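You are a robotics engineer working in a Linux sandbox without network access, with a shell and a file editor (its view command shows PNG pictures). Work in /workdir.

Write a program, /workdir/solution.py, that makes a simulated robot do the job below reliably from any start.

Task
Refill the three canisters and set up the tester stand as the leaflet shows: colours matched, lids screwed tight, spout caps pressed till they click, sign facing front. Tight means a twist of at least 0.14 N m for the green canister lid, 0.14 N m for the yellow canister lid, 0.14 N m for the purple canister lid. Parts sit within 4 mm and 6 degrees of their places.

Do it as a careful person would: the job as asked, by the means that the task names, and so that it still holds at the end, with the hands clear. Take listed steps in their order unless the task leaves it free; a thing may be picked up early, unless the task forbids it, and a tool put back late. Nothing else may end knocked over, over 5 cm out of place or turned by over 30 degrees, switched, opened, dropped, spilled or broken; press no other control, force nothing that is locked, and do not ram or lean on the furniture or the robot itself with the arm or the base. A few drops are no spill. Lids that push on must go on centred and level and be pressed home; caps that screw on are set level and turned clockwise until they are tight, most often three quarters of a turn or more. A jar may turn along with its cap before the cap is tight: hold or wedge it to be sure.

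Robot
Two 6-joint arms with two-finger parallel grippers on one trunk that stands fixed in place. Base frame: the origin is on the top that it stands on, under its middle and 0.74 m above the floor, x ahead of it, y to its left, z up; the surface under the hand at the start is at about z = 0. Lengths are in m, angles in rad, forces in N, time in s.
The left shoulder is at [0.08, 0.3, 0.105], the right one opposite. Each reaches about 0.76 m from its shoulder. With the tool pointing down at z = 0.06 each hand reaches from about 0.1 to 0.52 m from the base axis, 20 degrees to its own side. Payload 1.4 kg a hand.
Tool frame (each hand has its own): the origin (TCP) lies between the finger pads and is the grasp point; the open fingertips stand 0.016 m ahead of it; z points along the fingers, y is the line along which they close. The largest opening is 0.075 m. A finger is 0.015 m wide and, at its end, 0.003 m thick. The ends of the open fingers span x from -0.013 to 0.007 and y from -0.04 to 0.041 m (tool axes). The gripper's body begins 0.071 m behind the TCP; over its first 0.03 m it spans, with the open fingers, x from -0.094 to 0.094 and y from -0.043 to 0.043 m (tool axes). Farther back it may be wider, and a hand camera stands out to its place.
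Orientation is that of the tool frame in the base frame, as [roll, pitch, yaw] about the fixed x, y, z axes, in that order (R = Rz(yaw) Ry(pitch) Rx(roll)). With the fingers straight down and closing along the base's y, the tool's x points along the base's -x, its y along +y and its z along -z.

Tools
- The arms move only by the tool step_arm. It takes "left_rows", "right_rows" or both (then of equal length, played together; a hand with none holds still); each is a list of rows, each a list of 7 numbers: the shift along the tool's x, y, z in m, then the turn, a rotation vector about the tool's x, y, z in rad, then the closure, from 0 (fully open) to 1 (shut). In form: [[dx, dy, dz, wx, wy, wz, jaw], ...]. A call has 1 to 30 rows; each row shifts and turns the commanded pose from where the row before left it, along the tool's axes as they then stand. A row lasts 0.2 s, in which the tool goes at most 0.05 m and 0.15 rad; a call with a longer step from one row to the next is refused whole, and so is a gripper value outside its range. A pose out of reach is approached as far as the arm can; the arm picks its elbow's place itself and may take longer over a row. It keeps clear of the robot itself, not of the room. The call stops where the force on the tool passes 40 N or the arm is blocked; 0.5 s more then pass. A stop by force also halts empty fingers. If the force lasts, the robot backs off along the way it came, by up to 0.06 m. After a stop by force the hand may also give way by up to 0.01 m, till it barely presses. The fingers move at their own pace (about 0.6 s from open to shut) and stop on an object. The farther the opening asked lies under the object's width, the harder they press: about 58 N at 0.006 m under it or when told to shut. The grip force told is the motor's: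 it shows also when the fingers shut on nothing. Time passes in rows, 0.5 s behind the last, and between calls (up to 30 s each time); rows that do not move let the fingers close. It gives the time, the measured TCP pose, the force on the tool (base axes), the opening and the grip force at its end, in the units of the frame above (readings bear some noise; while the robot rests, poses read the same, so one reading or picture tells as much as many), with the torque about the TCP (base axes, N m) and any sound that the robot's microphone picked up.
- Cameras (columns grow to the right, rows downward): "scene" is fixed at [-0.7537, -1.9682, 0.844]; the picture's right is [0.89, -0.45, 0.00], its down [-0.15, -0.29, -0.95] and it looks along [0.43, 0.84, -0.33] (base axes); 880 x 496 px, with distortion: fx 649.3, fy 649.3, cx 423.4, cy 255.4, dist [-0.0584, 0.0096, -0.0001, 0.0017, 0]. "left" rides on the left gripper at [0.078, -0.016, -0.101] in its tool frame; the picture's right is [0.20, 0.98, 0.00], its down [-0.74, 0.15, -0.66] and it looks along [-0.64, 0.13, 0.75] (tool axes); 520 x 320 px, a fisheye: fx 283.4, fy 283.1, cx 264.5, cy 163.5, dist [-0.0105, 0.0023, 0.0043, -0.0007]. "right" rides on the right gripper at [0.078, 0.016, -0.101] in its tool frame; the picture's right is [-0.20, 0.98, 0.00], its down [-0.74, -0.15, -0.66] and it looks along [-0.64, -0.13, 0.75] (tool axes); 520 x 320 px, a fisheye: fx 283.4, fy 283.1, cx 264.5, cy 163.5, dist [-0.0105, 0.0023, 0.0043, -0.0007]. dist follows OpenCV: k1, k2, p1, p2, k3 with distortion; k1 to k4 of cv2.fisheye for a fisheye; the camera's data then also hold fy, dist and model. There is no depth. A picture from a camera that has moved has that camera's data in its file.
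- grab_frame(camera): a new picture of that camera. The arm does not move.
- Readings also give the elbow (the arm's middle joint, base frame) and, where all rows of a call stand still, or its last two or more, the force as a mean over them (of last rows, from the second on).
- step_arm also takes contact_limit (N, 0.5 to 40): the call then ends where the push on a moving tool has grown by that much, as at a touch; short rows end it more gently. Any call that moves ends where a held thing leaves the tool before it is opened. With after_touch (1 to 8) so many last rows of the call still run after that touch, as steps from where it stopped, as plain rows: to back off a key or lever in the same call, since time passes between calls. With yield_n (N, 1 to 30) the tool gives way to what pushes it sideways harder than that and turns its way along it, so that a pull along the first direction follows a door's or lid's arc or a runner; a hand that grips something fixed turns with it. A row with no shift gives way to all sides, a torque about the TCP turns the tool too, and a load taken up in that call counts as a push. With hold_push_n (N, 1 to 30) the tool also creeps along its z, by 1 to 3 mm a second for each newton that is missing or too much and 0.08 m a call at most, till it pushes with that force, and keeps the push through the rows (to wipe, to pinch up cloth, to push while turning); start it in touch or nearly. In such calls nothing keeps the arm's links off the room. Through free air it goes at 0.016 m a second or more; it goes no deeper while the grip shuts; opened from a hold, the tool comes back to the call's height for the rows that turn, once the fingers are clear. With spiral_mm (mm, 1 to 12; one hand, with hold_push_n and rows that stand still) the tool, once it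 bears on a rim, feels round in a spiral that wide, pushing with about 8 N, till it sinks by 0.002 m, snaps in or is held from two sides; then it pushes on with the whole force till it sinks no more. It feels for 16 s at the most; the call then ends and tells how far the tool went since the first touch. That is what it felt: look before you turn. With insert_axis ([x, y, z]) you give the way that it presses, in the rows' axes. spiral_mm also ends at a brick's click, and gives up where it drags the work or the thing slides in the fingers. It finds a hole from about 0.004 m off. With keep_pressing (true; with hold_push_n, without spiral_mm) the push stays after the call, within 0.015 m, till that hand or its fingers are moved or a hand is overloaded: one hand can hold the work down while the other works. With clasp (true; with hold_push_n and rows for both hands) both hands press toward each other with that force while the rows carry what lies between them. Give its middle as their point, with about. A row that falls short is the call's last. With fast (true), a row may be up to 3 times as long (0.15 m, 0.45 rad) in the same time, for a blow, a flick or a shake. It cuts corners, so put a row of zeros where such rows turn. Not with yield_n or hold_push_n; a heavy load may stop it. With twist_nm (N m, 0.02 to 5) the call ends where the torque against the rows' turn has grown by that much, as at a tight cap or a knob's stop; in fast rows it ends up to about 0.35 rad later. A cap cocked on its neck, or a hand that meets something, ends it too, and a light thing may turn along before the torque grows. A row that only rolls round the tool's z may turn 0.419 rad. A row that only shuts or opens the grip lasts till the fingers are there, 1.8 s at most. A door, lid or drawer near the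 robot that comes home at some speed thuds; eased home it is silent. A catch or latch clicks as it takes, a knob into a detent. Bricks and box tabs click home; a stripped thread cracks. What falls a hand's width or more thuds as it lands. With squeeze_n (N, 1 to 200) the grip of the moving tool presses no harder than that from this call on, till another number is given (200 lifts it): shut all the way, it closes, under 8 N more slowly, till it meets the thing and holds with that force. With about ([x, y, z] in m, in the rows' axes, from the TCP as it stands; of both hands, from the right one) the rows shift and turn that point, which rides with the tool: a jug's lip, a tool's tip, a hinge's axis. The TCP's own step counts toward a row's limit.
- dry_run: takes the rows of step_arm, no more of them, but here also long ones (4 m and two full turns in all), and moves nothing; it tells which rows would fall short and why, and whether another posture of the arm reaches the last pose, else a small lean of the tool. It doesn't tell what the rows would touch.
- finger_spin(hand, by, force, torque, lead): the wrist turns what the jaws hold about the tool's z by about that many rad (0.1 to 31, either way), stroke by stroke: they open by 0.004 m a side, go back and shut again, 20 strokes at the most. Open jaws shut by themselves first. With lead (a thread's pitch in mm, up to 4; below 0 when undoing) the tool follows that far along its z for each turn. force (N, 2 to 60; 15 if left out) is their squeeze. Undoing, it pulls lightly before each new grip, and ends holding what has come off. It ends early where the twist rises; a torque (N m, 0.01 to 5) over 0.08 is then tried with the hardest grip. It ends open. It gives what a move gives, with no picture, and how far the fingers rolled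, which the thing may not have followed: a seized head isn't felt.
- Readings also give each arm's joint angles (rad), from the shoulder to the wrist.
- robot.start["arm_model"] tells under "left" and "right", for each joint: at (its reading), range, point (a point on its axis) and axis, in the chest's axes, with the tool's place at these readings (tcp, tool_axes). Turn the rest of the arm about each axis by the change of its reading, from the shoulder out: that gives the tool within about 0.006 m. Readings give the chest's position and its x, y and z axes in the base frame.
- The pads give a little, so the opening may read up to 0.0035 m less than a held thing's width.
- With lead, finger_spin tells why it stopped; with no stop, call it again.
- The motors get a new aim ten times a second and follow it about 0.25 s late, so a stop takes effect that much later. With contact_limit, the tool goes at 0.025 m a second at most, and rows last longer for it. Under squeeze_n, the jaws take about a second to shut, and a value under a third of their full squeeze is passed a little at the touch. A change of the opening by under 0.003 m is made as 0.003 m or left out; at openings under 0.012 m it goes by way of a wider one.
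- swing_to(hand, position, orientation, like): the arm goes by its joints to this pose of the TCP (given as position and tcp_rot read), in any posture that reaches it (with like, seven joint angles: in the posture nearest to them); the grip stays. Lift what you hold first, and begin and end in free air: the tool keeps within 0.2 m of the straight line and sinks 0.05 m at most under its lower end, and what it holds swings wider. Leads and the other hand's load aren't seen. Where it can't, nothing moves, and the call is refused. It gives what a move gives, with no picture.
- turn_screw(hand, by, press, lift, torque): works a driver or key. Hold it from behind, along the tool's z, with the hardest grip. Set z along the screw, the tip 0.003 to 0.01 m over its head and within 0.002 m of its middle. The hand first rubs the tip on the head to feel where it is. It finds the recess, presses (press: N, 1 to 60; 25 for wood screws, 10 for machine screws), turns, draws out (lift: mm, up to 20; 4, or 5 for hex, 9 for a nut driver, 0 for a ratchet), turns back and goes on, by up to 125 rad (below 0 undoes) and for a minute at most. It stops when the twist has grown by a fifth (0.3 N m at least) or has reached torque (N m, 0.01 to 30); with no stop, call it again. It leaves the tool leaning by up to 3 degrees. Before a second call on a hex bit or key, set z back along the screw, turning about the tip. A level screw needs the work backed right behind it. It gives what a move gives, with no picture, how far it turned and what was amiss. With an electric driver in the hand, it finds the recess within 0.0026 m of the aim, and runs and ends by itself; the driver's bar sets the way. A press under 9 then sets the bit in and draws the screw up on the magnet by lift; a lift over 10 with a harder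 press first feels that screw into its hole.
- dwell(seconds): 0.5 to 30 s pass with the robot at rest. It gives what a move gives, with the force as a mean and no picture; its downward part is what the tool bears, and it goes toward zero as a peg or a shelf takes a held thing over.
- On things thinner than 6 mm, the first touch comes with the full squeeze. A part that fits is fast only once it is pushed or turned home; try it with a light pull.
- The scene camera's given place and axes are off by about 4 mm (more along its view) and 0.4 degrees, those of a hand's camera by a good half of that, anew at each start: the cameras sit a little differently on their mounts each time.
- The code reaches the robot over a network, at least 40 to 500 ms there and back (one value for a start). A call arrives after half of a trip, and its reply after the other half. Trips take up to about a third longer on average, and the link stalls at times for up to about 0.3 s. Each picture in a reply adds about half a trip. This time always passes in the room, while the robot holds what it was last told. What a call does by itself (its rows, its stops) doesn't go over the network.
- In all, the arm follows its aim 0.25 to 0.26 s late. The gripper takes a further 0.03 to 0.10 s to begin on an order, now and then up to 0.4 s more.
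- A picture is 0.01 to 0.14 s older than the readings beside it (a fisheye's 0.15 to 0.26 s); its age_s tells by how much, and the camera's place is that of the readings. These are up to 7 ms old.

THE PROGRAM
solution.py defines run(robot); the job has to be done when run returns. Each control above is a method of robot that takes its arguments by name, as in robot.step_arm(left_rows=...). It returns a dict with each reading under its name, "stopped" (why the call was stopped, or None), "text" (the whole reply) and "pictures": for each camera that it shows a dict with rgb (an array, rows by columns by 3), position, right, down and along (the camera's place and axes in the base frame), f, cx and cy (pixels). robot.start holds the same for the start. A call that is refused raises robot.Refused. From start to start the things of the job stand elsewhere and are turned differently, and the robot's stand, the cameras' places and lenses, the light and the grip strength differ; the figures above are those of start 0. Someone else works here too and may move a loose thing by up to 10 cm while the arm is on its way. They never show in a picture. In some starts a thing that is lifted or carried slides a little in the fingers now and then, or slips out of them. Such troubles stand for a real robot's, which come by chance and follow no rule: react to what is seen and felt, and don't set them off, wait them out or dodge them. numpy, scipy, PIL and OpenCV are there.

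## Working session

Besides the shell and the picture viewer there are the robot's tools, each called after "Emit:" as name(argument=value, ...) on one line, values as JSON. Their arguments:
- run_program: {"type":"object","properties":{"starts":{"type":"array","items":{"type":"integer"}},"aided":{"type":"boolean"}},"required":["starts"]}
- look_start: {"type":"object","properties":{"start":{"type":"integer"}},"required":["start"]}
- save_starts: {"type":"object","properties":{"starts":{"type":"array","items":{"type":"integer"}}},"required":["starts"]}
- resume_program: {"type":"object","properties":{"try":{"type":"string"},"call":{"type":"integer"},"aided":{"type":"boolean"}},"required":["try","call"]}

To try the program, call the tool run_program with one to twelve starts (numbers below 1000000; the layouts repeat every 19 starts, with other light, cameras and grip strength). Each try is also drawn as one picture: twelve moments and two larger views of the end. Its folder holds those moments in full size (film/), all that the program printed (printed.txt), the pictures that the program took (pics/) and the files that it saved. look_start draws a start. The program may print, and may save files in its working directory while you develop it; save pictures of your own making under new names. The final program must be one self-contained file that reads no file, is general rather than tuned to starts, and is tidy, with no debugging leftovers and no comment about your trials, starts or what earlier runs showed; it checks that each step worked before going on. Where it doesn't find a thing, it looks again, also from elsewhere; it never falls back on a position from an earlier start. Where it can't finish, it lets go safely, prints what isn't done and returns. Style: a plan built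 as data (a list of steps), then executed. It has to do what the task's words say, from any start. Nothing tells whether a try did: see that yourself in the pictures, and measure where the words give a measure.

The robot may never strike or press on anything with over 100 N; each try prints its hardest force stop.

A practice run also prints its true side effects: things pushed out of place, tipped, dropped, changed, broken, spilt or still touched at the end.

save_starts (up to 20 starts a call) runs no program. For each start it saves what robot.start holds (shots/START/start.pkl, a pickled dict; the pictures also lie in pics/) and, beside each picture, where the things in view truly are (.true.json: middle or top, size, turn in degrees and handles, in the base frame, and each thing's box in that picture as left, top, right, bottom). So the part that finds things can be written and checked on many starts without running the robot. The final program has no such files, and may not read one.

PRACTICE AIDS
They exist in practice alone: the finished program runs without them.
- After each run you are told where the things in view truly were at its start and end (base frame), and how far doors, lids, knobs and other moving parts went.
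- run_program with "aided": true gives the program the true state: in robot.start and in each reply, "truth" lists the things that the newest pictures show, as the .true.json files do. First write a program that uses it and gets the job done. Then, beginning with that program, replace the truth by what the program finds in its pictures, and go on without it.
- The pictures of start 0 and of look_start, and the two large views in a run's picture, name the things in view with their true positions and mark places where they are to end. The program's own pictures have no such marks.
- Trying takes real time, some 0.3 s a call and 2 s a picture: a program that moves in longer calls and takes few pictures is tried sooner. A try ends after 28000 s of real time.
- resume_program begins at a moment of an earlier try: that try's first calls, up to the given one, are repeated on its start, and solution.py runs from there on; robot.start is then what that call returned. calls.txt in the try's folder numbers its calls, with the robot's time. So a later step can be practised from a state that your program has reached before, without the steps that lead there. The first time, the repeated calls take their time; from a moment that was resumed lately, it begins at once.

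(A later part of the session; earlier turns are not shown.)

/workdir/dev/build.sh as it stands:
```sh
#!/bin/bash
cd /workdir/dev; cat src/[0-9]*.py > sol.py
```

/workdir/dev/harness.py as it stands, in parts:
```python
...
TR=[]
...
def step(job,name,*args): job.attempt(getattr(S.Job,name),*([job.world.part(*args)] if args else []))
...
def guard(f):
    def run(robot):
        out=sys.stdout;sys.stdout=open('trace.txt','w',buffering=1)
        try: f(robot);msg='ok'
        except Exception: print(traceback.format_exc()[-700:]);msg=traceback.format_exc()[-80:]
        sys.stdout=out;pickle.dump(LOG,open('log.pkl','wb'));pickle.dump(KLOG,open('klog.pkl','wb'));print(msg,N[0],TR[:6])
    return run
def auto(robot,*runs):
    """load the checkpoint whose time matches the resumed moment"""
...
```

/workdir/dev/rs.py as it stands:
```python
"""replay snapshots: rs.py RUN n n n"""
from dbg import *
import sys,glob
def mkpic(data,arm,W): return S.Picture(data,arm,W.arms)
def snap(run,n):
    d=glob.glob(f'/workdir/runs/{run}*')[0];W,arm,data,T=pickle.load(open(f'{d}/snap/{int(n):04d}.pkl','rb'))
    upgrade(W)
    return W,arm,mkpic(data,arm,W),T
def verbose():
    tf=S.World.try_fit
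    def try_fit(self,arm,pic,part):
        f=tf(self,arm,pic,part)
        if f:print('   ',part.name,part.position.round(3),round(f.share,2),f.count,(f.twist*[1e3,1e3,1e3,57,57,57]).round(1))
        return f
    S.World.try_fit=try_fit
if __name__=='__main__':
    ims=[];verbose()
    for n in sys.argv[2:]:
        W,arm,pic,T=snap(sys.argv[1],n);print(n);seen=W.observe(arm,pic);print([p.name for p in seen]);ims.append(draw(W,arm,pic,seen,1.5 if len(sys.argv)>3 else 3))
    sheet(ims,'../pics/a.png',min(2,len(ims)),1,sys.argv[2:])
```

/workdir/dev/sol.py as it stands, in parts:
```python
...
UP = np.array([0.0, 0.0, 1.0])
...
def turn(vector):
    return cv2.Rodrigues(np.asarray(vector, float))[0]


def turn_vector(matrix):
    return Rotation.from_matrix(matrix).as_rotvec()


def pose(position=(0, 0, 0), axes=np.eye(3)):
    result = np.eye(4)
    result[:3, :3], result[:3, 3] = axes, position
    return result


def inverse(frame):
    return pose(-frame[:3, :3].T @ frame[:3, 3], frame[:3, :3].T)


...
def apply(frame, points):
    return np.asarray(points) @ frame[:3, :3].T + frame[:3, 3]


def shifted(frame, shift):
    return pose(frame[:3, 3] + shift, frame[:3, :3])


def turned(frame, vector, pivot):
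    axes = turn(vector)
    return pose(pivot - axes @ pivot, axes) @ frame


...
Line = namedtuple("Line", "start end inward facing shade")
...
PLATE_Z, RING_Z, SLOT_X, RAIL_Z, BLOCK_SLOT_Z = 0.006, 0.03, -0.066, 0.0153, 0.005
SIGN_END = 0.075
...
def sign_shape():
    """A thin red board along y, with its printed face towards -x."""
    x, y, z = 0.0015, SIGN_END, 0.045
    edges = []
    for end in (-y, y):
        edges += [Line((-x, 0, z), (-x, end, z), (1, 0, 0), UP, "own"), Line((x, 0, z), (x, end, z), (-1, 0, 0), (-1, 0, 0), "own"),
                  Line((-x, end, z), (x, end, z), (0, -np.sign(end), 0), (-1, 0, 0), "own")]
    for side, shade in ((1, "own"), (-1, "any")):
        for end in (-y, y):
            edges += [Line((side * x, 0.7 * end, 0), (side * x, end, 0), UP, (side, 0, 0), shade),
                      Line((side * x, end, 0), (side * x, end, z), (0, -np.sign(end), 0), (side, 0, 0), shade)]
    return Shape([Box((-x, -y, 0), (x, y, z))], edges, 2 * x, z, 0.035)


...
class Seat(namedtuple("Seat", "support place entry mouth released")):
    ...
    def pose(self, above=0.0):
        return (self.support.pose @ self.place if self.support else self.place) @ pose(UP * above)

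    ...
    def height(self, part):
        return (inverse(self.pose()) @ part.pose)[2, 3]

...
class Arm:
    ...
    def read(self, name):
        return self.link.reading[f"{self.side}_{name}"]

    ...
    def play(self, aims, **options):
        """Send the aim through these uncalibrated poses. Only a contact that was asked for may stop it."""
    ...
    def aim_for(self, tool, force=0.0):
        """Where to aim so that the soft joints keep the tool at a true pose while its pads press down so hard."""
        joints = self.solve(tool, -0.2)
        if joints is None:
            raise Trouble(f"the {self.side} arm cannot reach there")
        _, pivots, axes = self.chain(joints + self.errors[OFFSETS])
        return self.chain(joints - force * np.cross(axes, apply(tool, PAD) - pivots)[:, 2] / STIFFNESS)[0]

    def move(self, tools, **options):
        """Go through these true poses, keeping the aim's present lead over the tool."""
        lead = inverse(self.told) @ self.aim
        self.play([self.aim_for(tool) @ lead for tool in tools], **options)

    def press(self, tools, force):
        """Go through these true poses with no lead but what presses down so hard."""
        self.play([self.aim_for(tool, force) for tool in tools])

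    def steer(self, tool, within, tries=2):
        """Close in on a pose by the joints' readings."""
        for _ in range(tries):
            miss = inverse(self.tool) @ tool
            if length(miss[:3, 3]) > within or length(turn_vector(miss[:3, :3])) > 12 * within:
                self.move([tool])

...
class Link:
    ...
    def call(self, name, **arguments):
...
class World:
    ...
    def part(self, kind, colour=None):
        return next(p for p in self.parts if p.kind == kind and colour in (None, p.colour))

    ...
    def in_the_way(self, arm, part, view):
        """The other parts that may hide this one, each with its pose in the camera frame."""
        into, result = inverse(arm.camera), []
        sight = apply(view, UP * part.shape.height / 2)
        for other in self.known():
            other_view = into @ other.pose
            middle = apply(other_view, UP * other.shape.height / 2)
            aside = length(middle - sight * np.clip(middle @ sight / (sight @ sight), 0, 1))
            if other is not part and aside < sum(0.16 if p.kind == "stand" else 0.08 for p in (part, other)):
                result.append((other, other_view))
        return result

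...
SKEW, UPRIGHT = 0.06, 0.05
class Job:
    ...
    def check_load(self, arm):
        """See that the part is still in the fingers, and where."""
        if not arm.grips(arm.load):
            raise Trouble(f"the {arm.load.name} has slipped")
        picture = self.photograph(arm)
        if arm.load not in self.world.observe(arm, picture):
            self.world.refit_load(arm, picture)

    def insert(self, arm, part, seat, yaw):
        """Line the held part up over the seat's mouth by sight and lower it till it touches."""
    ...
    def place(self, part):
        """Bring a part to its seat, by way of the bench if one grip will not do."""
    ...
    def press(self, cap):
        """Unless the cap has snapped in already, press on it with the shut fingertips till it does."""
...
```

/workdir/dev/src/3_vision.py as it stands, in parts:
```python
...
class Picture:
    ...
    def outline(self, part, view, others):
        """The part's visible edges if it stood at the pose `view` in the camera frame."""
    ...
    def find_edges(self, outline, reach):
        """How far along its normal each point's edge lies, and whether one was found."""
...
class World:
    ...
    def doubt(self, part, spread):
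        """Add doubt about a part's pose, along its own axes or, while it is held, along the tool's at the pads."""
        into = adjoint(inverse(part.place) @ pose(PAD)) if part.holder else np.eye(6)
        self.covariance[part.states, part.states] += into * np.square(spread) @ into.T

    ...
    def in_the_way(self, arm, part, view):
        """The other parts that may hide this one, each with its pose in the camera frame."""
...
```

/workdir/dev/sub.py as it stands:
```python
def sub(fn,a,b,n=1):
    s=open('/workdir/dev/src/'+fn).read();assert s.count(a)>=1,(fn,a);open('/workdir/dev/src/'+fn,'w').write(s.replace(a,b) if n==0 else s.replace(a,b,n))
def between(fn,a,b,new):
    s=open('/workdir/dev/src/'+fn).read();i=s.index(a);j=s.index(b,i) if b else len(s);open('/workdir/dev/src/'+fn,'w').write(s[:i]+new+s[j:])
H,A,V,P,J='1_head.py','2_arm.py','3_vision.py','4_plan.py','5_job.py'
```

```bash
cd /workdir/dev && python3 - <<'E'
from sub import *
sub(H,'''Line((side * x, 0.7 * end, 0), (side * x, end, 0), UP, (side, 0, 0), shade),''','''Line((side * x, 0, 0), (side * x, end, 0), UP, (side, 0, 0), shade),''')
sub(V,'''        into, result = inverse(arm.camera), []
''','''        if part is self.sign and not part.handled:
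            self.block.place = shifted(part.pose, -UP * BLOCK_SLOT_Z)
        into, result = inverse(arm.camera), []
''')
E
git diff --stat 2>/dev/null; cat > xs.py <<'E'
"""sign slotting trials"""
from harness import *
import harness as H
from sol import *
def trial(job,arm,sign,seat,T,verbose):
    end=np.sign(arm.tool[1,0])
    def tool(across,along,height,tip,roll=0,yaw=0):
        tipped=turned(np.eye(4),[-end*tip,-roll,0],np.array([0,end*SIGN_END,0]))
        return seat.pose()@pose([across,end*along,height],turn(UP*yaw))@tipped@inverse(sign.place)
    def say(tag):
        job.link.call('grab_frame',camera=arm.side);t=H.TRUTH['tester sign'];R=inverse(seat.pose())@sign.pose;c=apply(R,[0,end*SIGN_END,0])*[1e3,end*1e3,1e3]-[0,75,0]
        print(f"X {tag} corner{c.round(1)} tip{-end*turn_vector(R[:3,:3])[0]:.2f} roll{-turn_vector(R[:3,:3])[1]:.2f} true{t['centre']} tilt{t['tilt']} F{np.round(arm.read('contact_force'))}")
    arm.press([tool(0,0,seat.mouth+0.012,0,0,SKEW)],0)
    job.check_load(arm)
    arm.steer(tool(0,0,seat.mouth+0.008,0,0,SKEW),0.0015)
    arm.move([tool(0,0,seat.mouth-0.007,0,0,SKEW)])
    sign.place=sign.place@pose(UP*(seat.mouth-seat.height(sign)))
    arm.press([tool(0,0,seat.mouth+0.008,0,0,SKEW),shifted(tool(*T[0]),UP*0.006)],0)
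    for above in (0.002,0):
        job.check_load(arm);arm.steer(shifted(tool(*T[0]),UP*above),0.001)
    if verbose:
        say('hover');lead=inverse(arm.told)@arm.aim
        for k,leg in enumerate(zip(T,T[1:])):
            rows=np.linspace(*leg,5)[1:]
            for chunk in ([rows] if k!=1 else rows[:,None]):
                arm.play([arm.aim_for(tool(*r))@lead for r in chunk]);say(f'{k} {(chunk[-1]*[1e3,1e3,1e3,1,1]).round(2)}')
    else: arm.move([tool(*row) for leg in zip(T,T[1:]) for row in np.linspace(*leg,5)[1:]])
    job.check_load(arm);t=H.TRUTH['tester sign'];ok=t['centre'][2]<.0315 and abs(t['centre'][0]-.27)<.003
    R=inverse(seat.pose())@sign.pose
    print('X result',ok,t['centre'],t['tilt'],'est',(R[:3,3]*1e3).round(1))
    arm.press([shifted(arm.tool,UP*.02)],0)
    return ok
def make(runs,plan):
    def f(robot):
        job=auto(robot,*runs);res=[]
        def slot_in(self,arm,sign,seat):
            for T,v in plan: res.append(int(trial(job,arm,sign,seat,np.array(T),v)))
            raise SystemExit
        S.Job.slot_in=slot_in
        try: step(job,'place','sign')
        except SystemExit: pass
        H.TR[:]=[res]
    return guard(f)
T1=[(0.0035,-0.010,0.014,0.2,0.1),(0.0035,-0.010,0.005,0.2,0.1),(-0.022,-0.010,-0.001,0.2,0.1),(0,-0.010,-0.001,0.2,0),(0,0.02,0.001,0.2,0),(0,0.015,0,0.06,0),(0,0.012,-0.002,-0.02,0),(0,0,-0.005,-0.02,0),(0,0,-0.003,0,0)]
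E
./build.sh; cat > ../solution.py <<'E'
import sys;sys.path.insert(0,'/workdir/dev')
from xs import *
run=make(['026_start*'],[(T1,1),(T1,0),(T1,0),(T1,0),(T1,0),(T1,1)])
E
```

```text
(no output)
```

Emit:
resume_program(try="026_start26", call=523, aided=true)

```text
start 26: the program ran to its end; ended at 853 s after 146 calls; force stops 0; side effects: testers sign is still touched; picture: runs/027_start26/film.png
truly, at the start (base frame, m): green wipes canister middle [0.41, 0.639, 0.05], turned -96.0 degrees; green banded wipes roll middle [0.096, 0.089, 0.051], turned -128.0 degrees; yellow wipes canister middle [0.404, 0.751, 0.05], turned -71.0 degrees; yellow banded wipes roll middle [0.224, 0.005, 0.051], turned 129.0 degrees; purple wipes canister middle [0.377, 0.539, 0.05], turned -89.0 degrees; purple banded wipes roll middle [0.183, 0.202, 0.051], turned 102.0 degrees; tester sign middle [0.2, 0.429, 0.028], turned -89.0 degrees; green canister lid middle [0.27, 0.738, 0.012], turned -104.0 degrees; green spout cap middle [0.293, 0.141, 0.007], turned -116.0 degrees; yellow canister lid middle [0.285, 0.526, 0.012], turned -83.0 degrees; yellow spout cap middle [0.382, 0.125, 0.007], turned -40.0 degrees; purple canister lid middle [0.259, 0.628, 0.012], turned -158.0 degrees; purple spout cap middle [0.173, -0.137, 0.007], turned 13.0 degrees; blue label back middle [0.355, -0.325, 0.009], turned -86.0 degrees; pink label back middle [0.44, -0.325, 0.009], turned -96.0 degrees; black end cap middle [0.315, -0.225, 0.009], turned -98.0 degrees
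truly, at the end (base frame, m): green wipes canister middle [0.335, 0.425, 0.056], turned 4.0 degrees; yellow wipes canister middle [0.335, 0.33, 0.056], turned 23.0 degrees; purple wipes canister middle [0.335, 0.235, 0.056], turned 60.0 degrees; tester sign middle [0.266, 0.328, 0.041], turned -90.0 degrees; green canister lid middle [0.335, 0.425, 0.104], turned 121.0 degrees; green spout cap middle [0.335, 0.425, 0.117], turned -41.0 degrees; yellow canister lid middle [0.335, 0.33, 0.104], turned -36.0 degrees; yellow spout cap middle [0.335, 0.33, 0.117], turned -56.0 degrees; purple canister lid middle [0.335, 0.235, 0.104], turned -172.0 degrees; purple spout cap middle [0.335, 0.235, 0.117], turned 73.0 degrees; slotted block middle [0.198, 0.429, 0.008], turned -89.0 degrees; tester stand leaflet middle [0.597, 0.406, 0.133], turned -95.0 degrees; blue label back middle [0.355, -0.325, 0.009], turned -86.0 degrees; orange label back middle [0.27, -0.325, 0.009], turned -87.0 degrees; black end cap middle [0.315, -0.225, 0.009], turned -98.0 degrees; pink label back middle [0.44, -0.325, 0.009], turned -96.0 degrees
ok 669 [[0, 1, 0, 1, 0, 1]]
```

```bash
cd /workdir/runs; d=$(ls -d 0* | tail -1); echo $d; grep "^X\|REFIT\|TROUB" $d/trace.txt | cut -c1-170
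```

```text
027_start26
   REFIT sign False
   REFIT sign False
   REFIT sign False
   REFIT sign False
X hover corner[ 3.2 -9.9 14.2] tip0.20 roll0.10 true[0.27, 0.333, 0.058] tilt13 F[-1.  1. -0.]
X 0 [  3.5 -10.    5.    0.2   0.1] corner[ 3.8 -9.2  8.2] tip0.20 roll0.10 true[0.271, 0.333, 0.053] tilt13 F[1. 0. 6.]
X 1 [ -2.87 -10.     3.5    0.2    0.1 ] corner[ 3.6 -9.9  7.6] tip0.20 roll0.11 true[0.27, 0.333, 0.053] tilt13 F[ 2. -0.  5.]
X 1 [ -9.25 -10.     2.     0.2    0.1 ] corner[  3.6 -10.2   8. ] tip0.20 roll0.14 true[0.269, 0.333, 0.053] tilt14 F[ 2. -0.  5.]
X 1 [-15.62 -10.     0.5    0.2    0.1 ] corner[ 3.  -9.9  8.1] tip0.20 roll0.15 true[0.267, 0.333, 0.052] tilt14 F[ 2. -0.  3.]
X 1 [-22.  -10.   -1.    0.2   0.1] corner[ 2.5 -9.5  7.7] tip0.20 roll0.17 true[0.266, 0.333, 0.052] tilt15 F[3. 0. 6.]
X 2 [  0.  -10.   -1.    0.2   0. ] corner[  3.6 -11.2   5.2] tip0.19 roll0.03 true[0.272, 0.335, 0.049] tilt9 F[-4.  3.  6.]
X 3 [ 0.  20.   1.   0.2  0. ] corner[ 3.2 17.5  2.1] tip0.20 roll0.01 true[0.273, 0.305, 0.047] tilt7 F[-0.  1. -0.]
X 4 [ 0.   15.    0.    0.06  0.  ] corner[ 0.4 17.7  2.4] tip0.06 roll0.00 true[0.27, 0.309, 0.038] tilt1 F[ 2. -1.  2.]
X 5 [ 0.   12.   -2.   -0.02  0.  ] corner[ 0.5 17.4  6.9] tip-0.03 roll0.01 true[0.27, 0.311, 0.035] tilt5 F[-3. -2.  8.]
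X 6 [ 0.    0.   -5.   -0.02  0.  ] corner[-0.9 14.4  8.4] tip-0.07 roll0.01 true[0.269, 0.315, 0.034] tilt5 F[-0. -4.  8.]
X 7 [ 0.  0. -3.  0.  0.] corner[-1.  13.5  7.8] tip-0.06 roll0.01 true[0.269, 0.316, 0.034] tilt4 F[-2. -0.  4.]
   REFIT sign False
X result False [0.269, 0.316, 0.034] 4 est [ -0.2 -14.7   3.3]
   REFIT sign False
   REFIT sign False
   REFIT sign False
   REFIT sign False
X result True [0.27, 0.33, 0.029] 1 est [ 0.3 -0.3 -1.7]
   REFIT sign False
   REFIT sign False
   REFIT sign False
   REFIT sign False
X result False [0.271, 0.311, 0.038] 2 est [  2.3 -22.5   9.4]
   REFIT sign False
   REFIT sign False
   REFIT sign False
   REFIT sign False
X result True [0.27, 0.329, 0.029] 1 est [ 0.7 -0.8  0.8]
   REFIT sign False
   REFIT sign False
   REFIT sign False
   REFIT sign False
X result False [0.272, 0.312, 0.039] 2 est [  3.  -21.6   9.6]
   REFIT sign False
   REFIT sign False
   REFIT sign False
X hover corner[ 1.3 -9.6 15.4] tip0.20 roll0.09 true[0.268, 0.335, 0.057] tilt17 F[-1.  0.  3.]
X 0 [  3.5 -10.    5.    0.2   0.1] corner[ 1.4 -9.7  6.9] tip0.20 roll0.09 true[0.268, 0.335, 0.048] tilt17 F[-0.  0.  6.]
X 1 [ -2.87 -10.     3.5    0.2    0.1 ] corner[  0.9 -10.    6.5] tip0.19 roll0.10 true[0.267, 0.335, 0.048] tilt17 F[1. 0. 7.]
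X 1 [ -9.25 -10.     2.     0.2    0.1 ] corner[  0.8 -10.    5.9] tip0.19 roll0.12 true[0.266, 0.335, 0.047] tilt16 F[3. 2. 8.]
X 1 [-15.62 -10.     0.5    0.2    0.1 ] corner[  1.8 -10.    6. ] tip0.20 roll0.15 true[0.266, 0.335, 0.047] tilt16 F[4. 0. 8.]
X 1 [-22.  -10.   -1.    0.2   0.1] corner[  2.5 -10.5   6.2] tip0.20 roll0.17 true[0.266, 0.335, 0.047] tilt16 F[5. 0. 6.]
X 2 [  0.  -10.   -1.    0.2   0. ] corner[  1.7 -13.    0.8] tip0.20 roll0.02 true[0.27, 0.338, 0.042] tilt11 F[-3.  4.  6.]
X 3 [ 0.  20.   1.   0.2  0. ] corner[ 1.6 -1.2 -1.5] tip0.26 roll0.01 true[0.27, 0.325, 0.044] tilt13 F[-1.  8.  9.]
X 4 [ 0.   15.    0.    0.06  0.  ] corner[ 2.2 -0.3 -1.4] tip0.12 roll0.01 true[0.27, 0.328, 0.035] tilt5 F[-3.  4.  7.]
X 5 [ 0.   12.   -2.   -0.02  0.  ] corner[ 1.8  0.1 -1.3] tip0.03 roll0.01 true[0.27, 0.329, 0.029] tilt0 F[-2.  1.  9.]
X 6 [ 0.    0.   -5.   -0.02  0.  ] corner[0.9 0.5 1.8] tip-0.01 roll0.01 true[0.27, 0.329, 0.029] tilt0 F[-3. -1. 13.]
X 7 [ 0.  0. -3.  0.  0.] corner[0.5 1.4 1.8] tip-0.02 roll0.01 true[0.27, 0.329, 0.029] tilt0 F[-3.  2. 10.]
   REFIT sign False
X result True [0.27, 0.329, 0.029] 0 est [ 0.8 -1.6  0.6]
```

```bash
cd /workdir/dev && cat >> xs.py <<'E'
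T2=[(0.0035,-0.006,0.014,0.2,0.1),(0.0035,-0.006,0.004,0.2,0.1),(-0.016,-0.056,0.002,0.2,0.1),(0,-0.04,0.001,0.2,0),(0,0.02,0.003,0.2,0),(0,0.015,0,0.06,0),(0,0.012,-0.002,-0.02,0),(0,0,-0.005,-0.02,0),(0,0,-0.003,0,0)]
E
cat > ../solution.py <<'E'
import sys;sys.path.insert(0,'/workdir/dev')
from xs import *
run=make(['026_start*'],[(T2,1),(T2,0),(T2,0),(T2,0),(T2,0),(T2,1)])
E
python3 rs.py 027_start26 532 535 539 | grep -v "lid\|cap\|roll\|canis"
```

```text
Traceback (most recent call last):
  File "/workdir/dev/rs.py", line 19, in <module>
    W,arm,pic,T=snap(sys.argv[1],n);print(n);seen=W.observe(arm,pic);print([p.name for p in seen]);ims.append(draw(W,arm,pic,seen,1.5 if len(sys.argv)>3 else 3))
                ~~~~^^^^^^^^^^^^^^^
  File "/workdir/dev/rs.py", line 6, in snap
    d=glob.glob(f'/workdir/runs/{run}*')[0];W,arm,data,T=pickle.load(open(f'{d}/snap/{int(n):04d}.pkl','rb'))
                                                                     ~~~~^^^^^^^^^^^^^^^^^^^^^^^^^^^^^^^^^^^
FileNotFoundError: [Errno 2] No such file or directory: '/workdir/runs/027_start26/snap/0532.pkl'
```

Emit:
resume_program(try="026_start26", call=523, aided=true)

```text
start 26: the program ran to its end; ended at 829 s after 143 calls; force stops 0; side effects: testers sign is still touched; picture: runs/028_start26/film.png
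truly, at the start (base frame, m): green wipes canister middle [0.41, 0.639, 0.05], turned -96.0 degrees; green banded wipes roll middle [0.096, 0.089, 0.051], turned -128.0 degrees; yellow wipes canister middle [0.404, 0.751, 0.05], turned -71.0 degrees; yellow banded wipes roll middle [0.224, 0.005, 0.051], turned 129.0 degrees; purple wipes canister middle [0.377, 0.539, 0.05], turned -89.0 degrees; purple banded wipes roll middle [0.183, 0.202, 0.051], turned 102.0 degrees; tester sign middle [0.2, 0.429, 0.028], turned -89.0 degrees; green canister lid middle [0.27, 0.738, 0.012], turned -104.0 degrees; green spout cap middle [0.293, 0.141, 0.007], turned -116.0 degrees; yellow canister lid middle [0.285, 0.526, 0.012], turned -83.0 degrees; yellow spout cap middle [0.382, 0.125, 0.007], turned -40.0 degrees; purple canister lid middle [0.259, 0.628, 0.012], turned -158.0 degrees; purple spout cap middle [0.173, -0.137, 0.007], turned 13.0 degrees; blue label back middle [0.355, -0.325, 0.009], turned -86.0 degrees; pink label back middle [0.44, -0.325, 0.009], turned -96.0 degrees; black end cap middle [0.315, -0.225, 0.009], turned -98.0 degrees
truly, at the end (base frame, m): green wipes canister middle [0.335, 0.425, 0.056], turned 4.0 degrees; yellow wipes canister middle [0.335, 0.33, 0.056], turned 23.0 degrees; purple wipes canister middle [0.335, 0.235, 0.056], turned 60.0 degrees; tester sign middle [0.267, 0.329, 0.042], turned -90.0 degrees; green canister lid middle [0.335, 0.425, 0.104], turned 121.0 degrees; green spout cap middle [0.335, 0.425, 0.117], turned -41.0 degrees; yellow canister lid middle [0.335, 0.33, 0.104], turned -36.0 degrees; yellow spout cap middle [0.335, 0.33, 0.117], turned -56.0 degrees; purple canister lid middle [0.335,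 0.235, 0.104], turned -172.0 degrees; purple spout cap middle [0.335, 0.235, 0.117], turned 73.0 degrees; slotted block middle [0.2, 0.429, 0.008], turned -89.0 degrees; tester stand leaflet middle [0.597, 0.406, 0.133], turned -95.0 degrees; blue label back middle [0.355, -0.325, 0.009], turned -86.0 degrees; orange label back middle [0.27, -0.325, 0.009], turned -87.0 degrees; black end cap middle [0.315, -0.225, 0.009], turned -98.0 degrees; pink label back middle [0.44, -0.325, 0.009], turned -96.0 degrees
ok 666 [[1, 1, 1, 1, 1, 1]]
```

```bash
cd /workdir/runs; d=$(ls -d 0* | tail -1); echo $d; grep "^X\|TROUB" $d/trace.txt | cut -c1-170
```

```text
028_start26
X hover corner[ 2.7 -7.  12.7] tip0.20 roll0.10 true[0.27, 0.33, 0.058] tilt13 F[ 0. -1.  0.]
X 0 [ 3.5 -6.   4.   0.2  0.1] corner[ 3.6 -6.2  7.9] tip0.20 roll0.10 true[0.27, 0.329, 0.053] tilt13 F[0. 0. 5.]
X 1 [ -1.38 -18.5    3.5    0.2    0.1 ] corner[  0.3 -12.4   5.6] tip0.18 roll0.10 true[0.267, 0.336, 0.048] tilt12 F[ 3. -1.  2.]
X 1 [ -6.25 -31.     3.     0.2    0.1 ] corner[ -0.2 -27.3   4.6] tip0.19 roll0.12 true[0.266, 0.351, 0.049] tilt13 F[ 2. -2.  0.]
X 1 [-11.12 -43.5    2.5    0.2    0.1 ] corner[ -0.1 -40.9   5.2] tip0.19 roll0.13 true[0.265, 0.364, 0.049] tilt13 F[ 4. -0.  2.]
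X 1 [-16.  -56.    2.    0.2   0.1] corner[ -0.5 -53.4   5.2] tip0.20 roll0.15 true[0.264, 0.376, 0.049] tilt14 F[ 4. -1.  1.]
X 2 [  0.  -40.    1.    0.2   0. ] corner[ -0.6 -38.4  -1. ] tip0.19 roll0.01 true[0.269, 0.362, 0.043] tilt11 F[-2. -0. -2.]
X 3 [ 0.  20.   3.   0.2  0. ] corner[ 0.2 -0.2 -1.8] tip0.27 roll-0.01 true[0.27, 0.323, 0.048] tilt16 F[-0.  6.  2.]
X 4 [ 0.   15.    0.    0.06  0.  ] corner[ 1.1  0.4 -1.6] tip0.13 roll0.00 true[0.27, 0.327, 0.038] tilt8 F[-1.  3.  2.]
X 5 [ 0.   12.   -2.   -0.02  0.  ] corner[ 1.4  0.6 -1.3] tip0.03 roll0.01 true[0.27, 0.329, 0.031] tilt2 F[0. 3. 4.]
X 6 [ 0.    0.   -5.   -0.02  0.  ] corner[ 0.8 -0.2 -1.1] tip-0.01 roll0.01 true[0.27, 0.329, 0.029] tilt0 F[ 1. -0.  6.]
X 7 [ 0.  0. -3.  0.  0.] corner[ 0.6  0.1 -1.4] tip-0.01 roll0.01 true[0.27, 0.329, 0.029] tilt0 F[-1.  0.  2.]
X result True [0.27, 0.329, 0.029] 0 est [ 0.2 -0.1 -2.4]
X result True [0.27, 0.33, 0.029] 0 est [ 0.2 -0.  -2.4]
X result True [0.27, 0.33, 0.029] 1 est [ 0.2 -0.1 -2.7]
X result True [0.27, 0.329, 0.029] 0 est [ 0.1 -0.1 -2.2]
X result True [0.27, 0.33, 0.029] 1 est [-0.3  0.  -3.5]
X hover corner[ 4.8 -5.7 14.9] tip0.20 roll0.11 true[0.271, 0.328, 0.062] tilt13 F[-0. -1. -0.]
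X 0 [ 3.5 -6.   4.   0.2  0.1] corner[ 2.2 -5.8  5.3] tip0.20 roll0.10 true[0.268, 0.328, 0.052] tilt13 F[-2.  0.  4.]
X 1 [ -1.38 -18.5    3.5    0.2    0.1 ] corner[  0.2 -17.1   1.6] tip0.20 roll0.10 true[0.267, 0.339, 0.049] tilt13 F[ 3. -1.  1.]
X 1 [ -6.25 -31.     3.     0.2    0.1 ] corner[  0.9 -31.2   3.4] tip0.20 roll0.12 true[0.266, 0.353, 0.05] tilt14 F[ 2. -1.  1.]
X 1 [-11.12 -43.5    2.5    0.2    0.1 ] corner[ -0.3 -42.7   4.5] tip0.19 roll0.13 true[0.265, 0.365, 0.05] tilt14 F[ 2. -2.  1.]
X 1 [-16.  -56.    2.    0.2   0.1] corner[ -1.3 -53.8   5.2] tip0.19 roll0.14 true[0.263, 0.377, 0.051] tilt14 F[ 2. -1.  1.]
X 2 [  0.  -40.    1.    0.2   0. ] corner[ -0.6 -40.   -2.3] tip0.19 roll0.01 true[0.269, 0.364, 0.044] tilt11 F[-3.  0. -2.]
X 3 [ 0.  20.   3.   0.2  0. ] corner[ 0.3 -0.8 -2.7] tip0.27 roll-0.00 true[0.269, 0.323, 0.049] tilt16 F[0. 7. 3.]
X 4 [ 0.   15.    0.    0.06  0.  ] corner[ 1.1  0.1 -3.2] tip0.12 roll0.01 true[0.27, 0.327, 0.038] tilt8 F[1. 2. 2.]
X 5 [ 0.   12.   -2.   -0.02  0.  ] corner[ 1.2  1.  -3.2] tip0.03 roll0.00 true[0.27, 0.329, 0.031] tilt2 F[-0.  2.  4.]
X 6 [ 0.    0.   -5.   -0.02  0.  ] corner[ 0.6 -0.6 -2.9] tip-0.01 roll0.00 true[0.27, 0.33, 0.029] tilt0 F[ 0. -2.  5.]
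X 7 [ 0.  0. -3.  0.  0.] corner[-0.2 -0.2 -3.4] tip-0.01 roll0.00 true[0.27, 0.33, 0.029] tilt0 F[2. 1. 1.]
X result True [0.27, 0.33, 0.029] 0 est [-0.2  0.1 -4.1]
```

```bash
cd /workdir/dev && grep -c REFIT ../runs/028_start26/trace.txt; n=$(grep -B1 "REFIT sign" ../runs/028_start26/trace.txt | grep look | awk '{print substr($1,2)}' | tr '\n' ' '); set -- $n; cat > t5.py <<'E'
from rs import *
for n in sys.argv[2:]:
    W,arm,pic,T=snap(sys.argv[1],n);p=W.sign;v=S.inverse(arm.camera)@p.pose
    o=pic.outline(p,v,W.in_the_way(arm,p,v));print(n,len(o.points),S.inverse(v)[:3,3],np.unique(o.points[:,[0,2]],axis=0,return_counts=True))
    d,ok=pic.find_edges(o,3);print(np.round(d*ok,1))
E
python3 t5.py 028_start26 $1 $2
```

```text
2
533 15 [ 0.0134 -0.0791  0.1503] (array([[-0.0015,  0.045 ]]), array([15]))
[ 0.2  0.1  0.1  0.   0.  -0.  -0.1 -0.  -0.1 -0.1 -0.1 -0.1 -0.2 -0.  -0.1]
536 15 [ 0.0134 -0.0791  0.1503] (array([[-0.0015,  0.045 ]]), array([15]))
[ 0.2  0.2  0.1  0.  -0.  -0.   0.1  0.3  0.3 -0.  -0.  -0.1 -0.2 -0.2 -0.1]
```

```bash
cd /workdir/dev && python3 - <<'E'
from sub import *
sub(H,'''Line((side * x, 0, 0), (side * x, end, 0), UP, (side, 0, 0), shade),''','''Line((side * x, 0, 0), (side * x, end, 0), (-side, 0, 1), (side, 0, 0), shade),''')
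s=open('xs.py').read()
i=s.index("    arm.press([tool(0,0,seat.mouth+0.012");j=s.index("    for above in")
s=s[:i]+"    arm.press([shifted(tool(*T[0]),UP*0.008)],0)\n"+s[j:]
s=s.replace("for above in (0.002,0)","for above in (0.003,0)")
s+="T3=[(0.003,-0.006,0.014,0.2,0.1),(0.003,-0.006,0.003,0.2,0.1),(-0.016,-0.056,0.001,0.2,0.1),(0,-0.04,0.001,0.2,0),(0,0.018,0.003,0.2,0),(0,0.015,0,0.06,0),(0,0.012,-0.002,-0.02,0),(0,0,-0.005,-0.02,0),(0,0,-0.003,0,0)]\n"
open('xs.py','w').write(s)
E
./build.sh; python3 t5.py 028_start26 533; cat > ../solution.py <<'E'
import sys;sys.path.insert(0,'/workdir/dev')
from xs import *
run=make(['026_start*'],[(T3,1),(T3,0),(T3,0),(T3,0),(T3,0),(T3,0)])
E
```

```text
533 35 [ 0.0134 -0.0791  0.1503] (array([[-0.0015,  0.045 ],
       [ 0.0015,  0.    ]]), array([15, 20]))
[ 0.2  0.1  0.1  0.   0.  -0.  -0.1 -0.  -0.1 -0.1 -0.1 -0.1 -0.2 -0.  -0.1 -0.  -0.  -0.  -0.  -0.  -0.  -0.  -0.  -0.  -0.  -0.  -0.  -0.  -0.  -0.  -0.  -0.  -0.
 -0.  -0. ]
```

Emit:
resume_program(try="026_start27", call=538, aided=true)

```text
start 27: the program ran to its end; ended at 834 s after 93 calls; force stops 0; side effects: testers sign is still touched; picture: runs/029_start27/film.png
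truly, at the start (base frame, m): green wipes canister middle [0.488, 0.295, 0.05], turned -89.0 degrees; green banded wipes roll middle [0.468, -0.355, 0.051], turned -46.0 degrees; yellow wipes canister middle [0.485, 0.416, 0.05], turned 148.0 degrees; yellow banded wipes roll middle [0.373, -0.414, 0.051], turned 120.0 degrees; purple wipes canister middle [0.371, 0.273, 0.05], turned -13.0 degrees; purple banded wipes roll middle [0.284, -0.442, 0.051], turned -86.0 degrees; tester sign middle [0.182, 0.106, 0.028], turned -52.0 degrees; green canister lid middle [0.278, 0.418, 0.012], turned -84.0 degrees; green spout cap middle [0.23, -0.116, 0.007], turned 105.0 degrees; yellow canister lid middle [0.171, 0.235, 0.012], turned -121.0 degrees; yellow spout cap middle [0.132, -0.16, 0.007], turned 72.0 degrees; purple canister lid middle [0.262, 0.29, 0.012], turned -93.0 degrees; purple spout cap middle [0.393, -0.283, 0.007], turned -103.0 degrees; black end cap middle [0.315, -0.525, 0.009], turned -98.0 degrees; slotted block middle [0.182, 0.106, 0.008], turned -52.0 degrees; tester stand leaflet middle [0.585, -0.027, 0.133], turned -102.0 degrees
truly, at the end (base frame, m): green wipes canister middle [0.336, 0.125, 0.056], turned 60.0 degrees; yellow wipes canister middle [0.335, 0.03, 0.056], turned 46.0 degrees; purple wipes canister middle [0.336, -0.065, 0.056], turned 126.0 degrees; tester sign middle [0.271, 0.03, 0.045], turned -90.0 degrees; green canister lid middle [0.336, 0.125, 0.104], turned -52.0 degrees; green spout cap middle [0.336, 0.125, 0.117], turned 132.0 degrees; yellow canister lid middle [0.335, 0.03, 0.104], turned -4.0 degrees; yellow spout cap middle [0.335, 0.03, 0.117], turned 101.0 degrees; purple canister lid middle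 [0.336, -0.065, 0.104], turned 148.0 degrees; slotted block middle [0.181, 0.105, 0.008], turned -52.0 degrees; tester stand leaflet middle [0.585, -0.027, 0.133], turned -102.0 degrees; black end cap middle [0.315, -0.525, 0.009], turned -98.0 degrees
ok 631 [[1, 1, 1, 1, 1, 1]]
```

Emit:
resume_program(try="026_start21", call=518, aided=true)

```text
start 21: the program ran to its end; ended at 880 s after 98 calls; force stops 0; side effects: testers sign is still touched; picture: runs/030_start21/film.png
truly, at the start (base frame, m): green wipes canister middle [0.405, 0.139, 0.05], turned -92.0 degrees; green banded wipes roll middle [0.181, -0.502, 0.051], turned -131.0 degrees; yellow wipes canister middle [0.497, 0.226, 0.05], turned -33.0 degrees; yellow banded wipes roll middle [0.252, -0.671, 0.051], turned 139.0 degrees; purple wipes canister middle [0.395, 0.044, 0.05], turned -1.0 degrees; purple banded wipes roll middle [0.172, -0.31, 0.051], turned 149.0 degrees; tester sign middle [0.172, -0.197, 0.028], turned -117.0 degrees; green canister lid middle [0.245, 0.254, 0.012], turned -91.0 degrees; green spout cap middle [0.334, -0.385, 0.007], turned -86.0 degrees; yellow canister lid middle [0.145, 0.015, 0.012], turned -110.0 degrees; yellow spout cap middle [0.321, -0.471, 0.007], turned -27.0 degrees; purple canister lid middle [0.3, 0.144, 0.012], turned -124.0 degrees; purple spout cap middle [0.322, -0.584, 0.007], turned -76.0 degrees; tester stand leaflet middle [0.573, -0.142, 0.133], turned -96.0 degrees; slotted block middle [0.172, -0.197, 0.008], turned -117.0 degrees
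truly, at the end (base frame, m): green wipes canister middle [0.336, -0.076, 0.056], turned 19.0 degrees; yellow wipes canister middle [0.335, -0.17, 0.056], turned 60.0 degrees; purple wipes canister middle [0.335, -0.265, 0.056], turned 108.0 degrees; tester sign middle [0.27, -0.169, 0.039], turned -90.0 degrees; green canister lid middle [0.336, -0.076, 0.104], turned 62.0 degrees; green spout cap middle [0.336, -0.076, 0.117], turned -132.0 degrees; yellow canister lid middle [0.335, -0.17, 0.104], turned -63.0 degrees; yellow spout cap middle [0.335, -0.17, 0.117], turned 32.0 degrees; purple canister lid middle [0.335, -0.265, 0.104], turned -153.0 degrees; purple spout cap middle [0.335, -0.265, 0.117], turned 13.0 degrees; slotted block middle [0.17, -0.196, 0.008], turned -118.0 degrees; tester stand leaflet middle [0.573, -0.142, 0.133], turned -96.0 degrees
ok 616 [[0, 0, 0, 0, 0, 1]]
```

```bash
cd /workdir/runs; for d in $(ls -d 0* | tail -2); do echo $d; grep "^X\|TROUB\|REFIT" $d/trace.txt | cut -c1-170; done
```

```text
029_start27
X hover corner[ 4.5 -7.3 15.8] tip0.21 roll0.11 true[0.271, 0.028, 0.058] tilt13 F[ 1. -1.  0.]
X 0 [ 3.  -6.   3.   0.2  0.1] corner[ 3.6 -6.8  9.7] tip0.21 roll0.10 true[0.27, 0.029, 0.052] tilt12 F[ 0. -3.  5.]
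X 1 [ -1.75 -18.5    2.5    0.2    0.1 ] corner[ 0.5 -8.7  9.1] tip0.19 roll0.11 true[0.268, 0.027, 0.05] tilt11 F[-1.  4.  0.]
X 1 [ -6.5 -31.    2.    0.2   0.1] corner[ -1.5 -23.6   3.1] tip0.19 roll0.12 true[0.267, 0.013, 0.044] tilt11 F[ 0.  4. -1.]
X 1 [-11.25 -43.5    1.5    0.2    0.1 ] corner[ -1.5 -35.    3.1] tip0.19 roll0.13 true[0.266, 0.002, 0.044] tilt12 F[ 1.  2. -1.]
X 1 [-16.  -56.    1.    0.2   0.1] corner[ -2.  -46.9   3.1] tip0.19 roll0.14 true[0.266, -0.01, 0.044] tilt12 F[ 0.  4. -1.]
X 2 [  0.  -40.    1.    0.2   0. ] corner[  0.4 -39.2   0.3] tip0.21 roll0.01 true[0.27, -0.003, 0.043] tilt11 F[-2.  3. -3.]
X 3 [ 0.  18.   3.   0.2  0. ] corner[ 2.8 -0.4  0.2] tip0.25 roll0.00 true[0.27, 0.036, 0.046] tilt13 F[ 2. -6.  1.]
X 4 [ 0.   15.    0.    0.06  0.  ] corner[ 2.   0.9 -0.7] tip0.13 roll0.00 true[0.27, 0.033, 0.037] tilt6 F[-2.  2.  0.]
X 5 [ 0.   12.   -2.   -0.02  0.  ] corner[ 1.4  1.2 -1.2] tip0.04 roll0.01 true[0.271, 0.031, 0.03] tilt2 F[-2.  2.  3.]
X 6 [ 0.    0.   -5.   -0.02  0.  ] corner[ 0.2 -1.3  0.6] tip0.01 roll-0.00 true[0.271, 0.03, 0.029] tilt2 F[-1.  4.  2.]
X 7 [ 0.  0. -3.  0.  0.] corner[-0.1 -0.8  0.3] tip0.01 roll-0.01 true[0.271, 0.03, 0.029] tilt2 F[1. 0. 2.]
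X result True [0.271, 0.03, 0.029] 2 est [ 1.  -0.2  1.1]
X result True [0.271, 0.03, 0.029] 1 est [1.3 0.2 0.6]
X result True [0.271, 0.03, 0.03] 2 est [ 1.1 -0.1  1.7]
X result True [0.27, 0.03, 0.029] 1 est [1.1 0.  1.4]
X result True [0.271, 0.031, 0.029] 2 est [1.  0.4 1.1]
X result True [0.271, 0.029, 0.03] 2 est [ 1.3 -1.3  2.4]
030_start21
X hover corner[ 4.5 -7.5 16.6] tip0.21 roll0.10 true[0.273, -0.171, 0.06] tilt13 F[ 0. -1.  1.]
X 0 [ 3.  -6.   3.   0.2  0.1] corner[ 2.7 -5.8 10.1] tip0.20 roll0.10 true[0.272, -0.169, 0.053] tilt13 F[ 0. -1.  4.]
X 1 [ -1.75 -18.5    2.5    0.2    0.1 ] corner[ -2.4 -12.9   7.4] tip0.20 roll0.10 true[0.268, -0.175, 0.049] tilt12 F[-2.  5. -1.]
X 1 [ -6.5 -31.    2.    0.2   0.1] corner[ -2.8 -23.5   2.9] tip0.19 roll0.11 true[0.268, -0.186, 0.045] tilt12 F[ 0.  2. -0.]
X 1 [-11.25 -43.5    1.5    0.2    0.1 ] corner[ -2.7 -37.2   4.7] tip0.20 roll0.12 true[0.268, -0.2, 0.048] tilt13 F[-1.  6. -2.]
X 1 [-16.  -56.    1.    0.2   0.1] corner[ -2.6 -50.8   6. ] tip0.21 roll0.14 true[0.268, -0.213, 0.048] tilt14 F[ 1.  6. -1.]
X 2 [  0.  -40.    1.    0.2   0. ] corner[ -0.1 -40.6   4.5] tip0.21 roll0.02 true[0.269, -0.204, 0.048] tilt12 F[-3.  5. -1.]
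X 3 [ 0.  18.   3.   0.2  0. ] corner[0.9 0.6 8. ] tip0.25 roll0.01 true[0.269, -0.162, 0.054] tilt14 F[ 2. -7.  1.]
X 4 [ 0.   15.    0.    0.06  0.  ] corner[-1.5 12.5  8.9] tip0.10 roll0.00 true[0.271, -0.154, 0.044] tilt5 F[-3.  5. -0.]
X 5 [ 0.   12.   -2.   -0.02  0.  ] corner[-1.6 12.9  9.4] tip0.01 roll0.00 true[0.271, -0.156, 0.039] tilt0 F[-3.  4. -0.]
X 6 [ 0.    0.   -5.   -0.02  0.  ] corner[1.1 1.5 9.6] tip0.01 roll0.01 true[0.274, -0.168, 0.039] tilt0 F[-3.  6.  2.]
X 7 [ 0.  0. -3.  0.  0.] corner[ 1.7 -0.4  9.9] tip0.01 roll0.01 true[0.275, -0.168, 0.039] tilt0 F[ 2. -2.  6.]
X result False [0.275, -0.168, 0.039] 0 est [ 4.8  1.4 10.1]
X result False [0.271, -0.17, 0.038] 0 est [ 1.3  1.3 10. ]
X result False [0.278, -0.174, 0.037] 2 est [ 7.8 -2.6  9.1]
X result False [0.263, -0.171, 0.029] 3 est [-7.4  1.8  1.2]
X result False [0.278, -0.172, 0.029] 0 est [7.8 1.1 1.1]
X result True [0.27, -0.171, 0.029] 1 est [-0.5  2.3  1.4]
```

```bash
cd /workdir/dev && python3 - <<'E'
s=open('xs.py').read()
i=s.index("    if verbose:\n");j=s.index("    job.check_load(arm);t=H")
s=s[:i]+'''    if verbose:say('hover')
    arm.move([tool(*T[1])])
    if verbose:
        say('land')
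        for k,leg in enumerate(zip(T[1:],T[2:])):
            rows=np.linspace(*leg,5)[1:]
            arm.press([tool(*r) for r in rows],2.5);say(f'{k} {(rows[-1]*[1e3,1e3,1e3,1,1]).round(2)}')
    else: arm.press([tool(*row) for leg in zip(T[1:],T[2:]) for row in np.linspace(*leg,5)[1:]],2.5)
'''+s[j:]
s=s.replace("    return ok","    if not ok: job.world.doubt(sign,(0.002,0,0.002,0,0.08,0))\n    return ok")
s+="T4=[(0.003,-0.006,0.014,0.2,0.1),(0.003,-0.006,0.002,0.2,0.1),(-0.002,-0.016,0.005,0.2,0.1),(-0.016,-0.056,0.004,0.2,0.1),(0,-0.04,0.002,0.2,0),(0,0.018,0.002,0.2,0),(0,0.015,0.001,0.06,0),(0,0.012,0,-0.02,0),(0,0,-0.002,-0.02,0),(0,0,0,0,0)]\n"
open('xs.py','w').write(s)
E
cat > ../solution.py <<'E'
import sys;sys.path.insert(0,'/workdir/dev')
from xs import *
run=make(['026_start*'],[(T4,1),(T4,0),(T4,0),(T4,0),(T4,0),(T4,1)])
E
```

```text
(no output)
```

Emit:
resume_program(try="026_start21", call=518, aided=true)

```text
start 21: the program ran to its end; ended at 894 s after 116 calls; force stops 0; side effects: testers sign is still touched; picture: runs/031_start21/film.png
truly, at the start (base frame, m): green wipes canister middle [0.405, 0.139, 0.05], turned -92.0 degrees; green banded wipes roll middle [0.181, -0.502, 0.051], turned -131.0 degrees; yellow wipes canister middle [0.497, 0.226, 0.05], turned -33.0 degrees; yellow banded wipes roll middle [0.252, -0.671, 0.051], turned 139.0 degrees; purple wipes canister middle [0.395, 0.044, 0.05], turned -1.0 degrees; purple banded wipes roll middle [0.172, -0.31, 0.051], turned 149.0 degrees; tester sign middle [0.172, -0.197, 0.028], turned -117.0 degrees; green canister lid middle [0.245, 0.254, 0.012], turned -91.0 degrees; green spout cap middle [0.334, -0.385, 0.007], turned -86.0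 degrees; yellow canister lid middle [0.145, 0.015, 0.012], turned -110.0 degrees; yellow spout cap middle [0.321, -0.471, 0.007], turned -27.0 degrees; purple canister lid middle [0.3, 0.144, 0.012], turned -124.0 degrees; purple spout cap middle [0.322, -0.584, 0.007], turned -76.0 degrees; tester stand leaflet middle [0.573, -0.142, 0.133], turned -96.0 degrees; slotted block middle [0.172, -0.197, 0.008], turned -117.0 degrees
truly, at the end (base frame, m): green wipes canister middle [0.336, -0.076, 0.056], turned 21.0 degrees; yellow wipes canister middle [0.335, -0.17, 0.056], turned 60.0 degrees; purple wipes canister middle [0.335, -0.265, 0.056], turned 108.0 degrees; tester sign middle [0.256, -0.165, 0.036], turned -92.0 degrees; green canister lid middle [0.336, -0.076, 0.104], turned 65.0 degrees; green spout cap middle [0.336, -0.076, 0.117], turned -129.0 degrees; yellow canister lid middle [0.335, -0.17, 0.104], turned -63.0 degrees; yellow spout cap middle [0.335, -0.17, 0.117], turned 32.0 degrees; purple canister lid middle [0.335, -0.265, 0.104], turned -153.0 degrees; purple spout cap middle [0.335, -0.265, 0.117], turned 13.0 degrees; slotted block middle [0.171, -0.196, 0.008], turned -118.0 degrees; tester stand leaflet middle [0.573, -0.142, 0.133], turned -96.0 degrees
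ok 634 [[0, 0, 0, 0, 0, 0]]
```

```bash
cd /workdir/runs; for d in $(ls -d 0* | tail -1); do echo $d; grep "^X\|TROUB\|REFIT" $d/trace.txt | cut -c1-170; done
```

```text
031_start21
X hover corner[ 4.  -6.9 14. ] tip0.21 roll0.10 true[0.271, -0.171, 0.058] tilt13 F[ 2. -3.  0.]
X land corner[ 3.6 -6.6  9.3] tip0.21 roll0.10 true[0.271, -0.171, 0.054] tilt13 F[ 2. -3.  2.]
X 0 [ -2.  -16.    5.    0.2   0.1] corner[ 1.1 -7.7  9.4] tip0.19 roll0.11 true[0.272, -0.171, 0.052] tilt12 F[0. 4. 2.]
X 1 [-16.  -56.    4.    0.2   0.1] corner[ -3.7 -25.9  -2.4] tip0.12 roll0.12 true[0.268, -0.19, 0.035] tilt7 F[1. 9. 1.]
X 2 [  0.  -40.    2.    0.2   0. ] corner[ -0.6 -29.8  -4.9] tip0.16 roll0.01 true[0.27, -0.194, 0.036] tilt6 F[-3.  3. -1.]
X 3 [ 0.  18.   2.   0.2  0. ] corner[ 1.9 -2.6 -5.8] tip0.24 roll0.01 true[0.269, -0.166, 0.041] tilt10 F[  1. -10.  -1.]
X 4 [ 0.   15.    1.    0.06  0.  ] corner[ 1.8 -1.6  1.5] tip0.13 roll0.01 true[0.27, -0.168, 0.04] tilt4 F[-2. -0.  0.]
X 5 [ 0.   12.    0.   -0.02  0.  ] corner[ 0.9 -0.5 -2.2] tip0.03 roll-0.00 true[0.27, -0.17, 0.031] tilt2 F[-4.  3. -1.]
X 6 [ 0.    0.   -2.   -0.02  0.  ] corner[-1.2 -2.3  2.4] tip0.01 roll-0.01 true[0.271, -0.171, 0.033] tilt3 F[-3.  5.  1.]
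X 7 [0. 0. 0. 0. 0.] corner[-0.5 -1.9  2. ] tip0.01 roll-0.01 true[0.271, -0.171, 0.032] tilt3 F[ 2. -3.  5.]
   REFIT sign shift [ 0.8 -0.3 -3.8] turn [-0.1  3.9 -0.7]
X result False [0.271, -0.171, 0.032] 3 est [-0.2  3.   6. ]
X result False [0.279, -0.174, 0.032] 2 est [ 8.4 -4.3  6.1]
X result False [0.271, -0.171, 0.032] 3 est [ 0.2 -1.   6.2]
   REFIT sign shift [ 2.2 -0.5 -3.5] turn [ 0.2  3.9 -0.5]
X result False [0.271, -0.171, 0.034] 5 est [-0.7  3.3 10. ]
X result False [0.271, -0.169, 0.038] 7 est [-0.1 -0.3 12.5]
X hover corner[ 2.9 -5.9 16.6] tip0.20 roll0.10 true[0.271, -0.173, 0.054] tilt8 F[-1.  2.  2.]
X land corner[  3.3 -11.3  10.1] tip0.22 roll0.10 true[0.273, -0.177, 0.049] tilt9 F[ 1. -1.  1.]
X 0 [ -2.  -16.    5.    0.2   0.1] corner[  2.4 -11.    8.4] tip0.20 roll0.12 true[0.273, -0.178, 0.047] tilt9 F[-1.  4.  3.]
X 1 [-16.  -56.    4.    0.2   0.1] corner[-16.  -45.   -5.4] tip0.16 roll0.09 true[0.254, -0.211, 0.029] tilt5 F[-3.  5.  0.]
X 2 [  0.  -40.    2.    0.2   0. ] corner[-12.  -30.4 -10.4] tip0.16 roll-0.03 true[0.256, -0.198, 0.024] tilt3 F[-3.  2. -0.]
X 3 [ 0.  18.   2.   0.2  0. ] corner[-11.7  21.2 -11.9] tip0.16 roll-0.04 true[0.257, -0.147, 0.023] tilt4 F[ 1. -5.  1.]
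X 4 [ 0.   15.    1.    0.06  0.  ] corner[-11.9  20.1   1.6] tip0.06 roll-0.05 true[0.258, -0.149, 0.03] tilt7 F[-4.  8.  3.]
X 5 [ 0.   12.    0.   -0.02  0.  ] corner[-10.8  12.4   9. ] tip0.00 roll-0.05 true[0.259, -0.158, 0.033] tilt10 F[-4.  6.  4.]
X 6 [ 0.    0.   -2.   -0.02  0.  ] corner[-10.    1.3   9.1] tip0.00 roll-0.05 true[0.259, -0.17, 0.033] tilt9 F[-4.  6.  5.]
X 7 [0. 0. 0. 0. 0.] corner[-9.3  0.5  9.2] tip0.01 roll-0.04 true[0.259, -0.17, 0.033] tilt9 F[-1.  2.  6.]
X result False [0.259, -0.17, 0.033] 9 est [-12.4   0.1  10.6]
```

```bash
cd /workdir/dev && python3 - <<'E'
s=open('xs.py').read()
i=s.index("    if verbose:say('hover')\n");j=s.index("    job.check_load(arm);t=H")
s=s[:i]+'''    if verbose:say('hover')
    lead=inverse(arm.told)@arm.aim;sunk=0
    arm.play([arm.aim_for(tool(*row))@lead for leg in zip(T[:2],T[1:3]) for row in np.linspace(*leg,5)[1:]])
    if verbose:say('drag')
    for k,leg in enumerate(zip(T[2:],T[3:])):
        for row in np.linspace(*leg,4)[1:]:
            arm.play([arm.aim_for(shifted(tool(*row),-UP*sunk))@lead])
            sunk=np.clip(sunk+0.8*(arm.tool-tool(*row))[2,3],-0.01,0.012)
            print('X   ',(row*1e3)[:3].round(0),'sunk %.1f err %.1f'%(sunk*1e3,(arm.tool-tool(*row))[2,3]*1e3)) if verbose else 0
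        if verbose:say(f'{k} {(row*[1e3,1e3,1e3,1,1]).round(2)}')
    arm.press([tool(0,0,0,0,0)],6);arm.press([tool(0,0,0,0,0)],0)
'''+s[j:]
s+="T5=[(0.003,-0.006,0.014,0.2,0.1),(0.003,-0.006,0.003,0.2,0.1),(-0.016,-0.05,0.001,0.2,0.1),(0,-0.035,0.002,0.2,0),(0,-0.01,0.002,0.2,0),(0,0.018,0.002,0.2,0),(0,0.012,0.001,0,0)]\n"
open('xs.py','w').write(s)
E
cat > ../solution.py <<'E'
import sys;sys.path.insert(0,'/workdir/dev')
from xs import *
run=make(['026_start*'],[(T5,1),(T5,0),(T5,0),(T5,0),(T5,0),(T5,1)])
E
```

```text
(no output)
```

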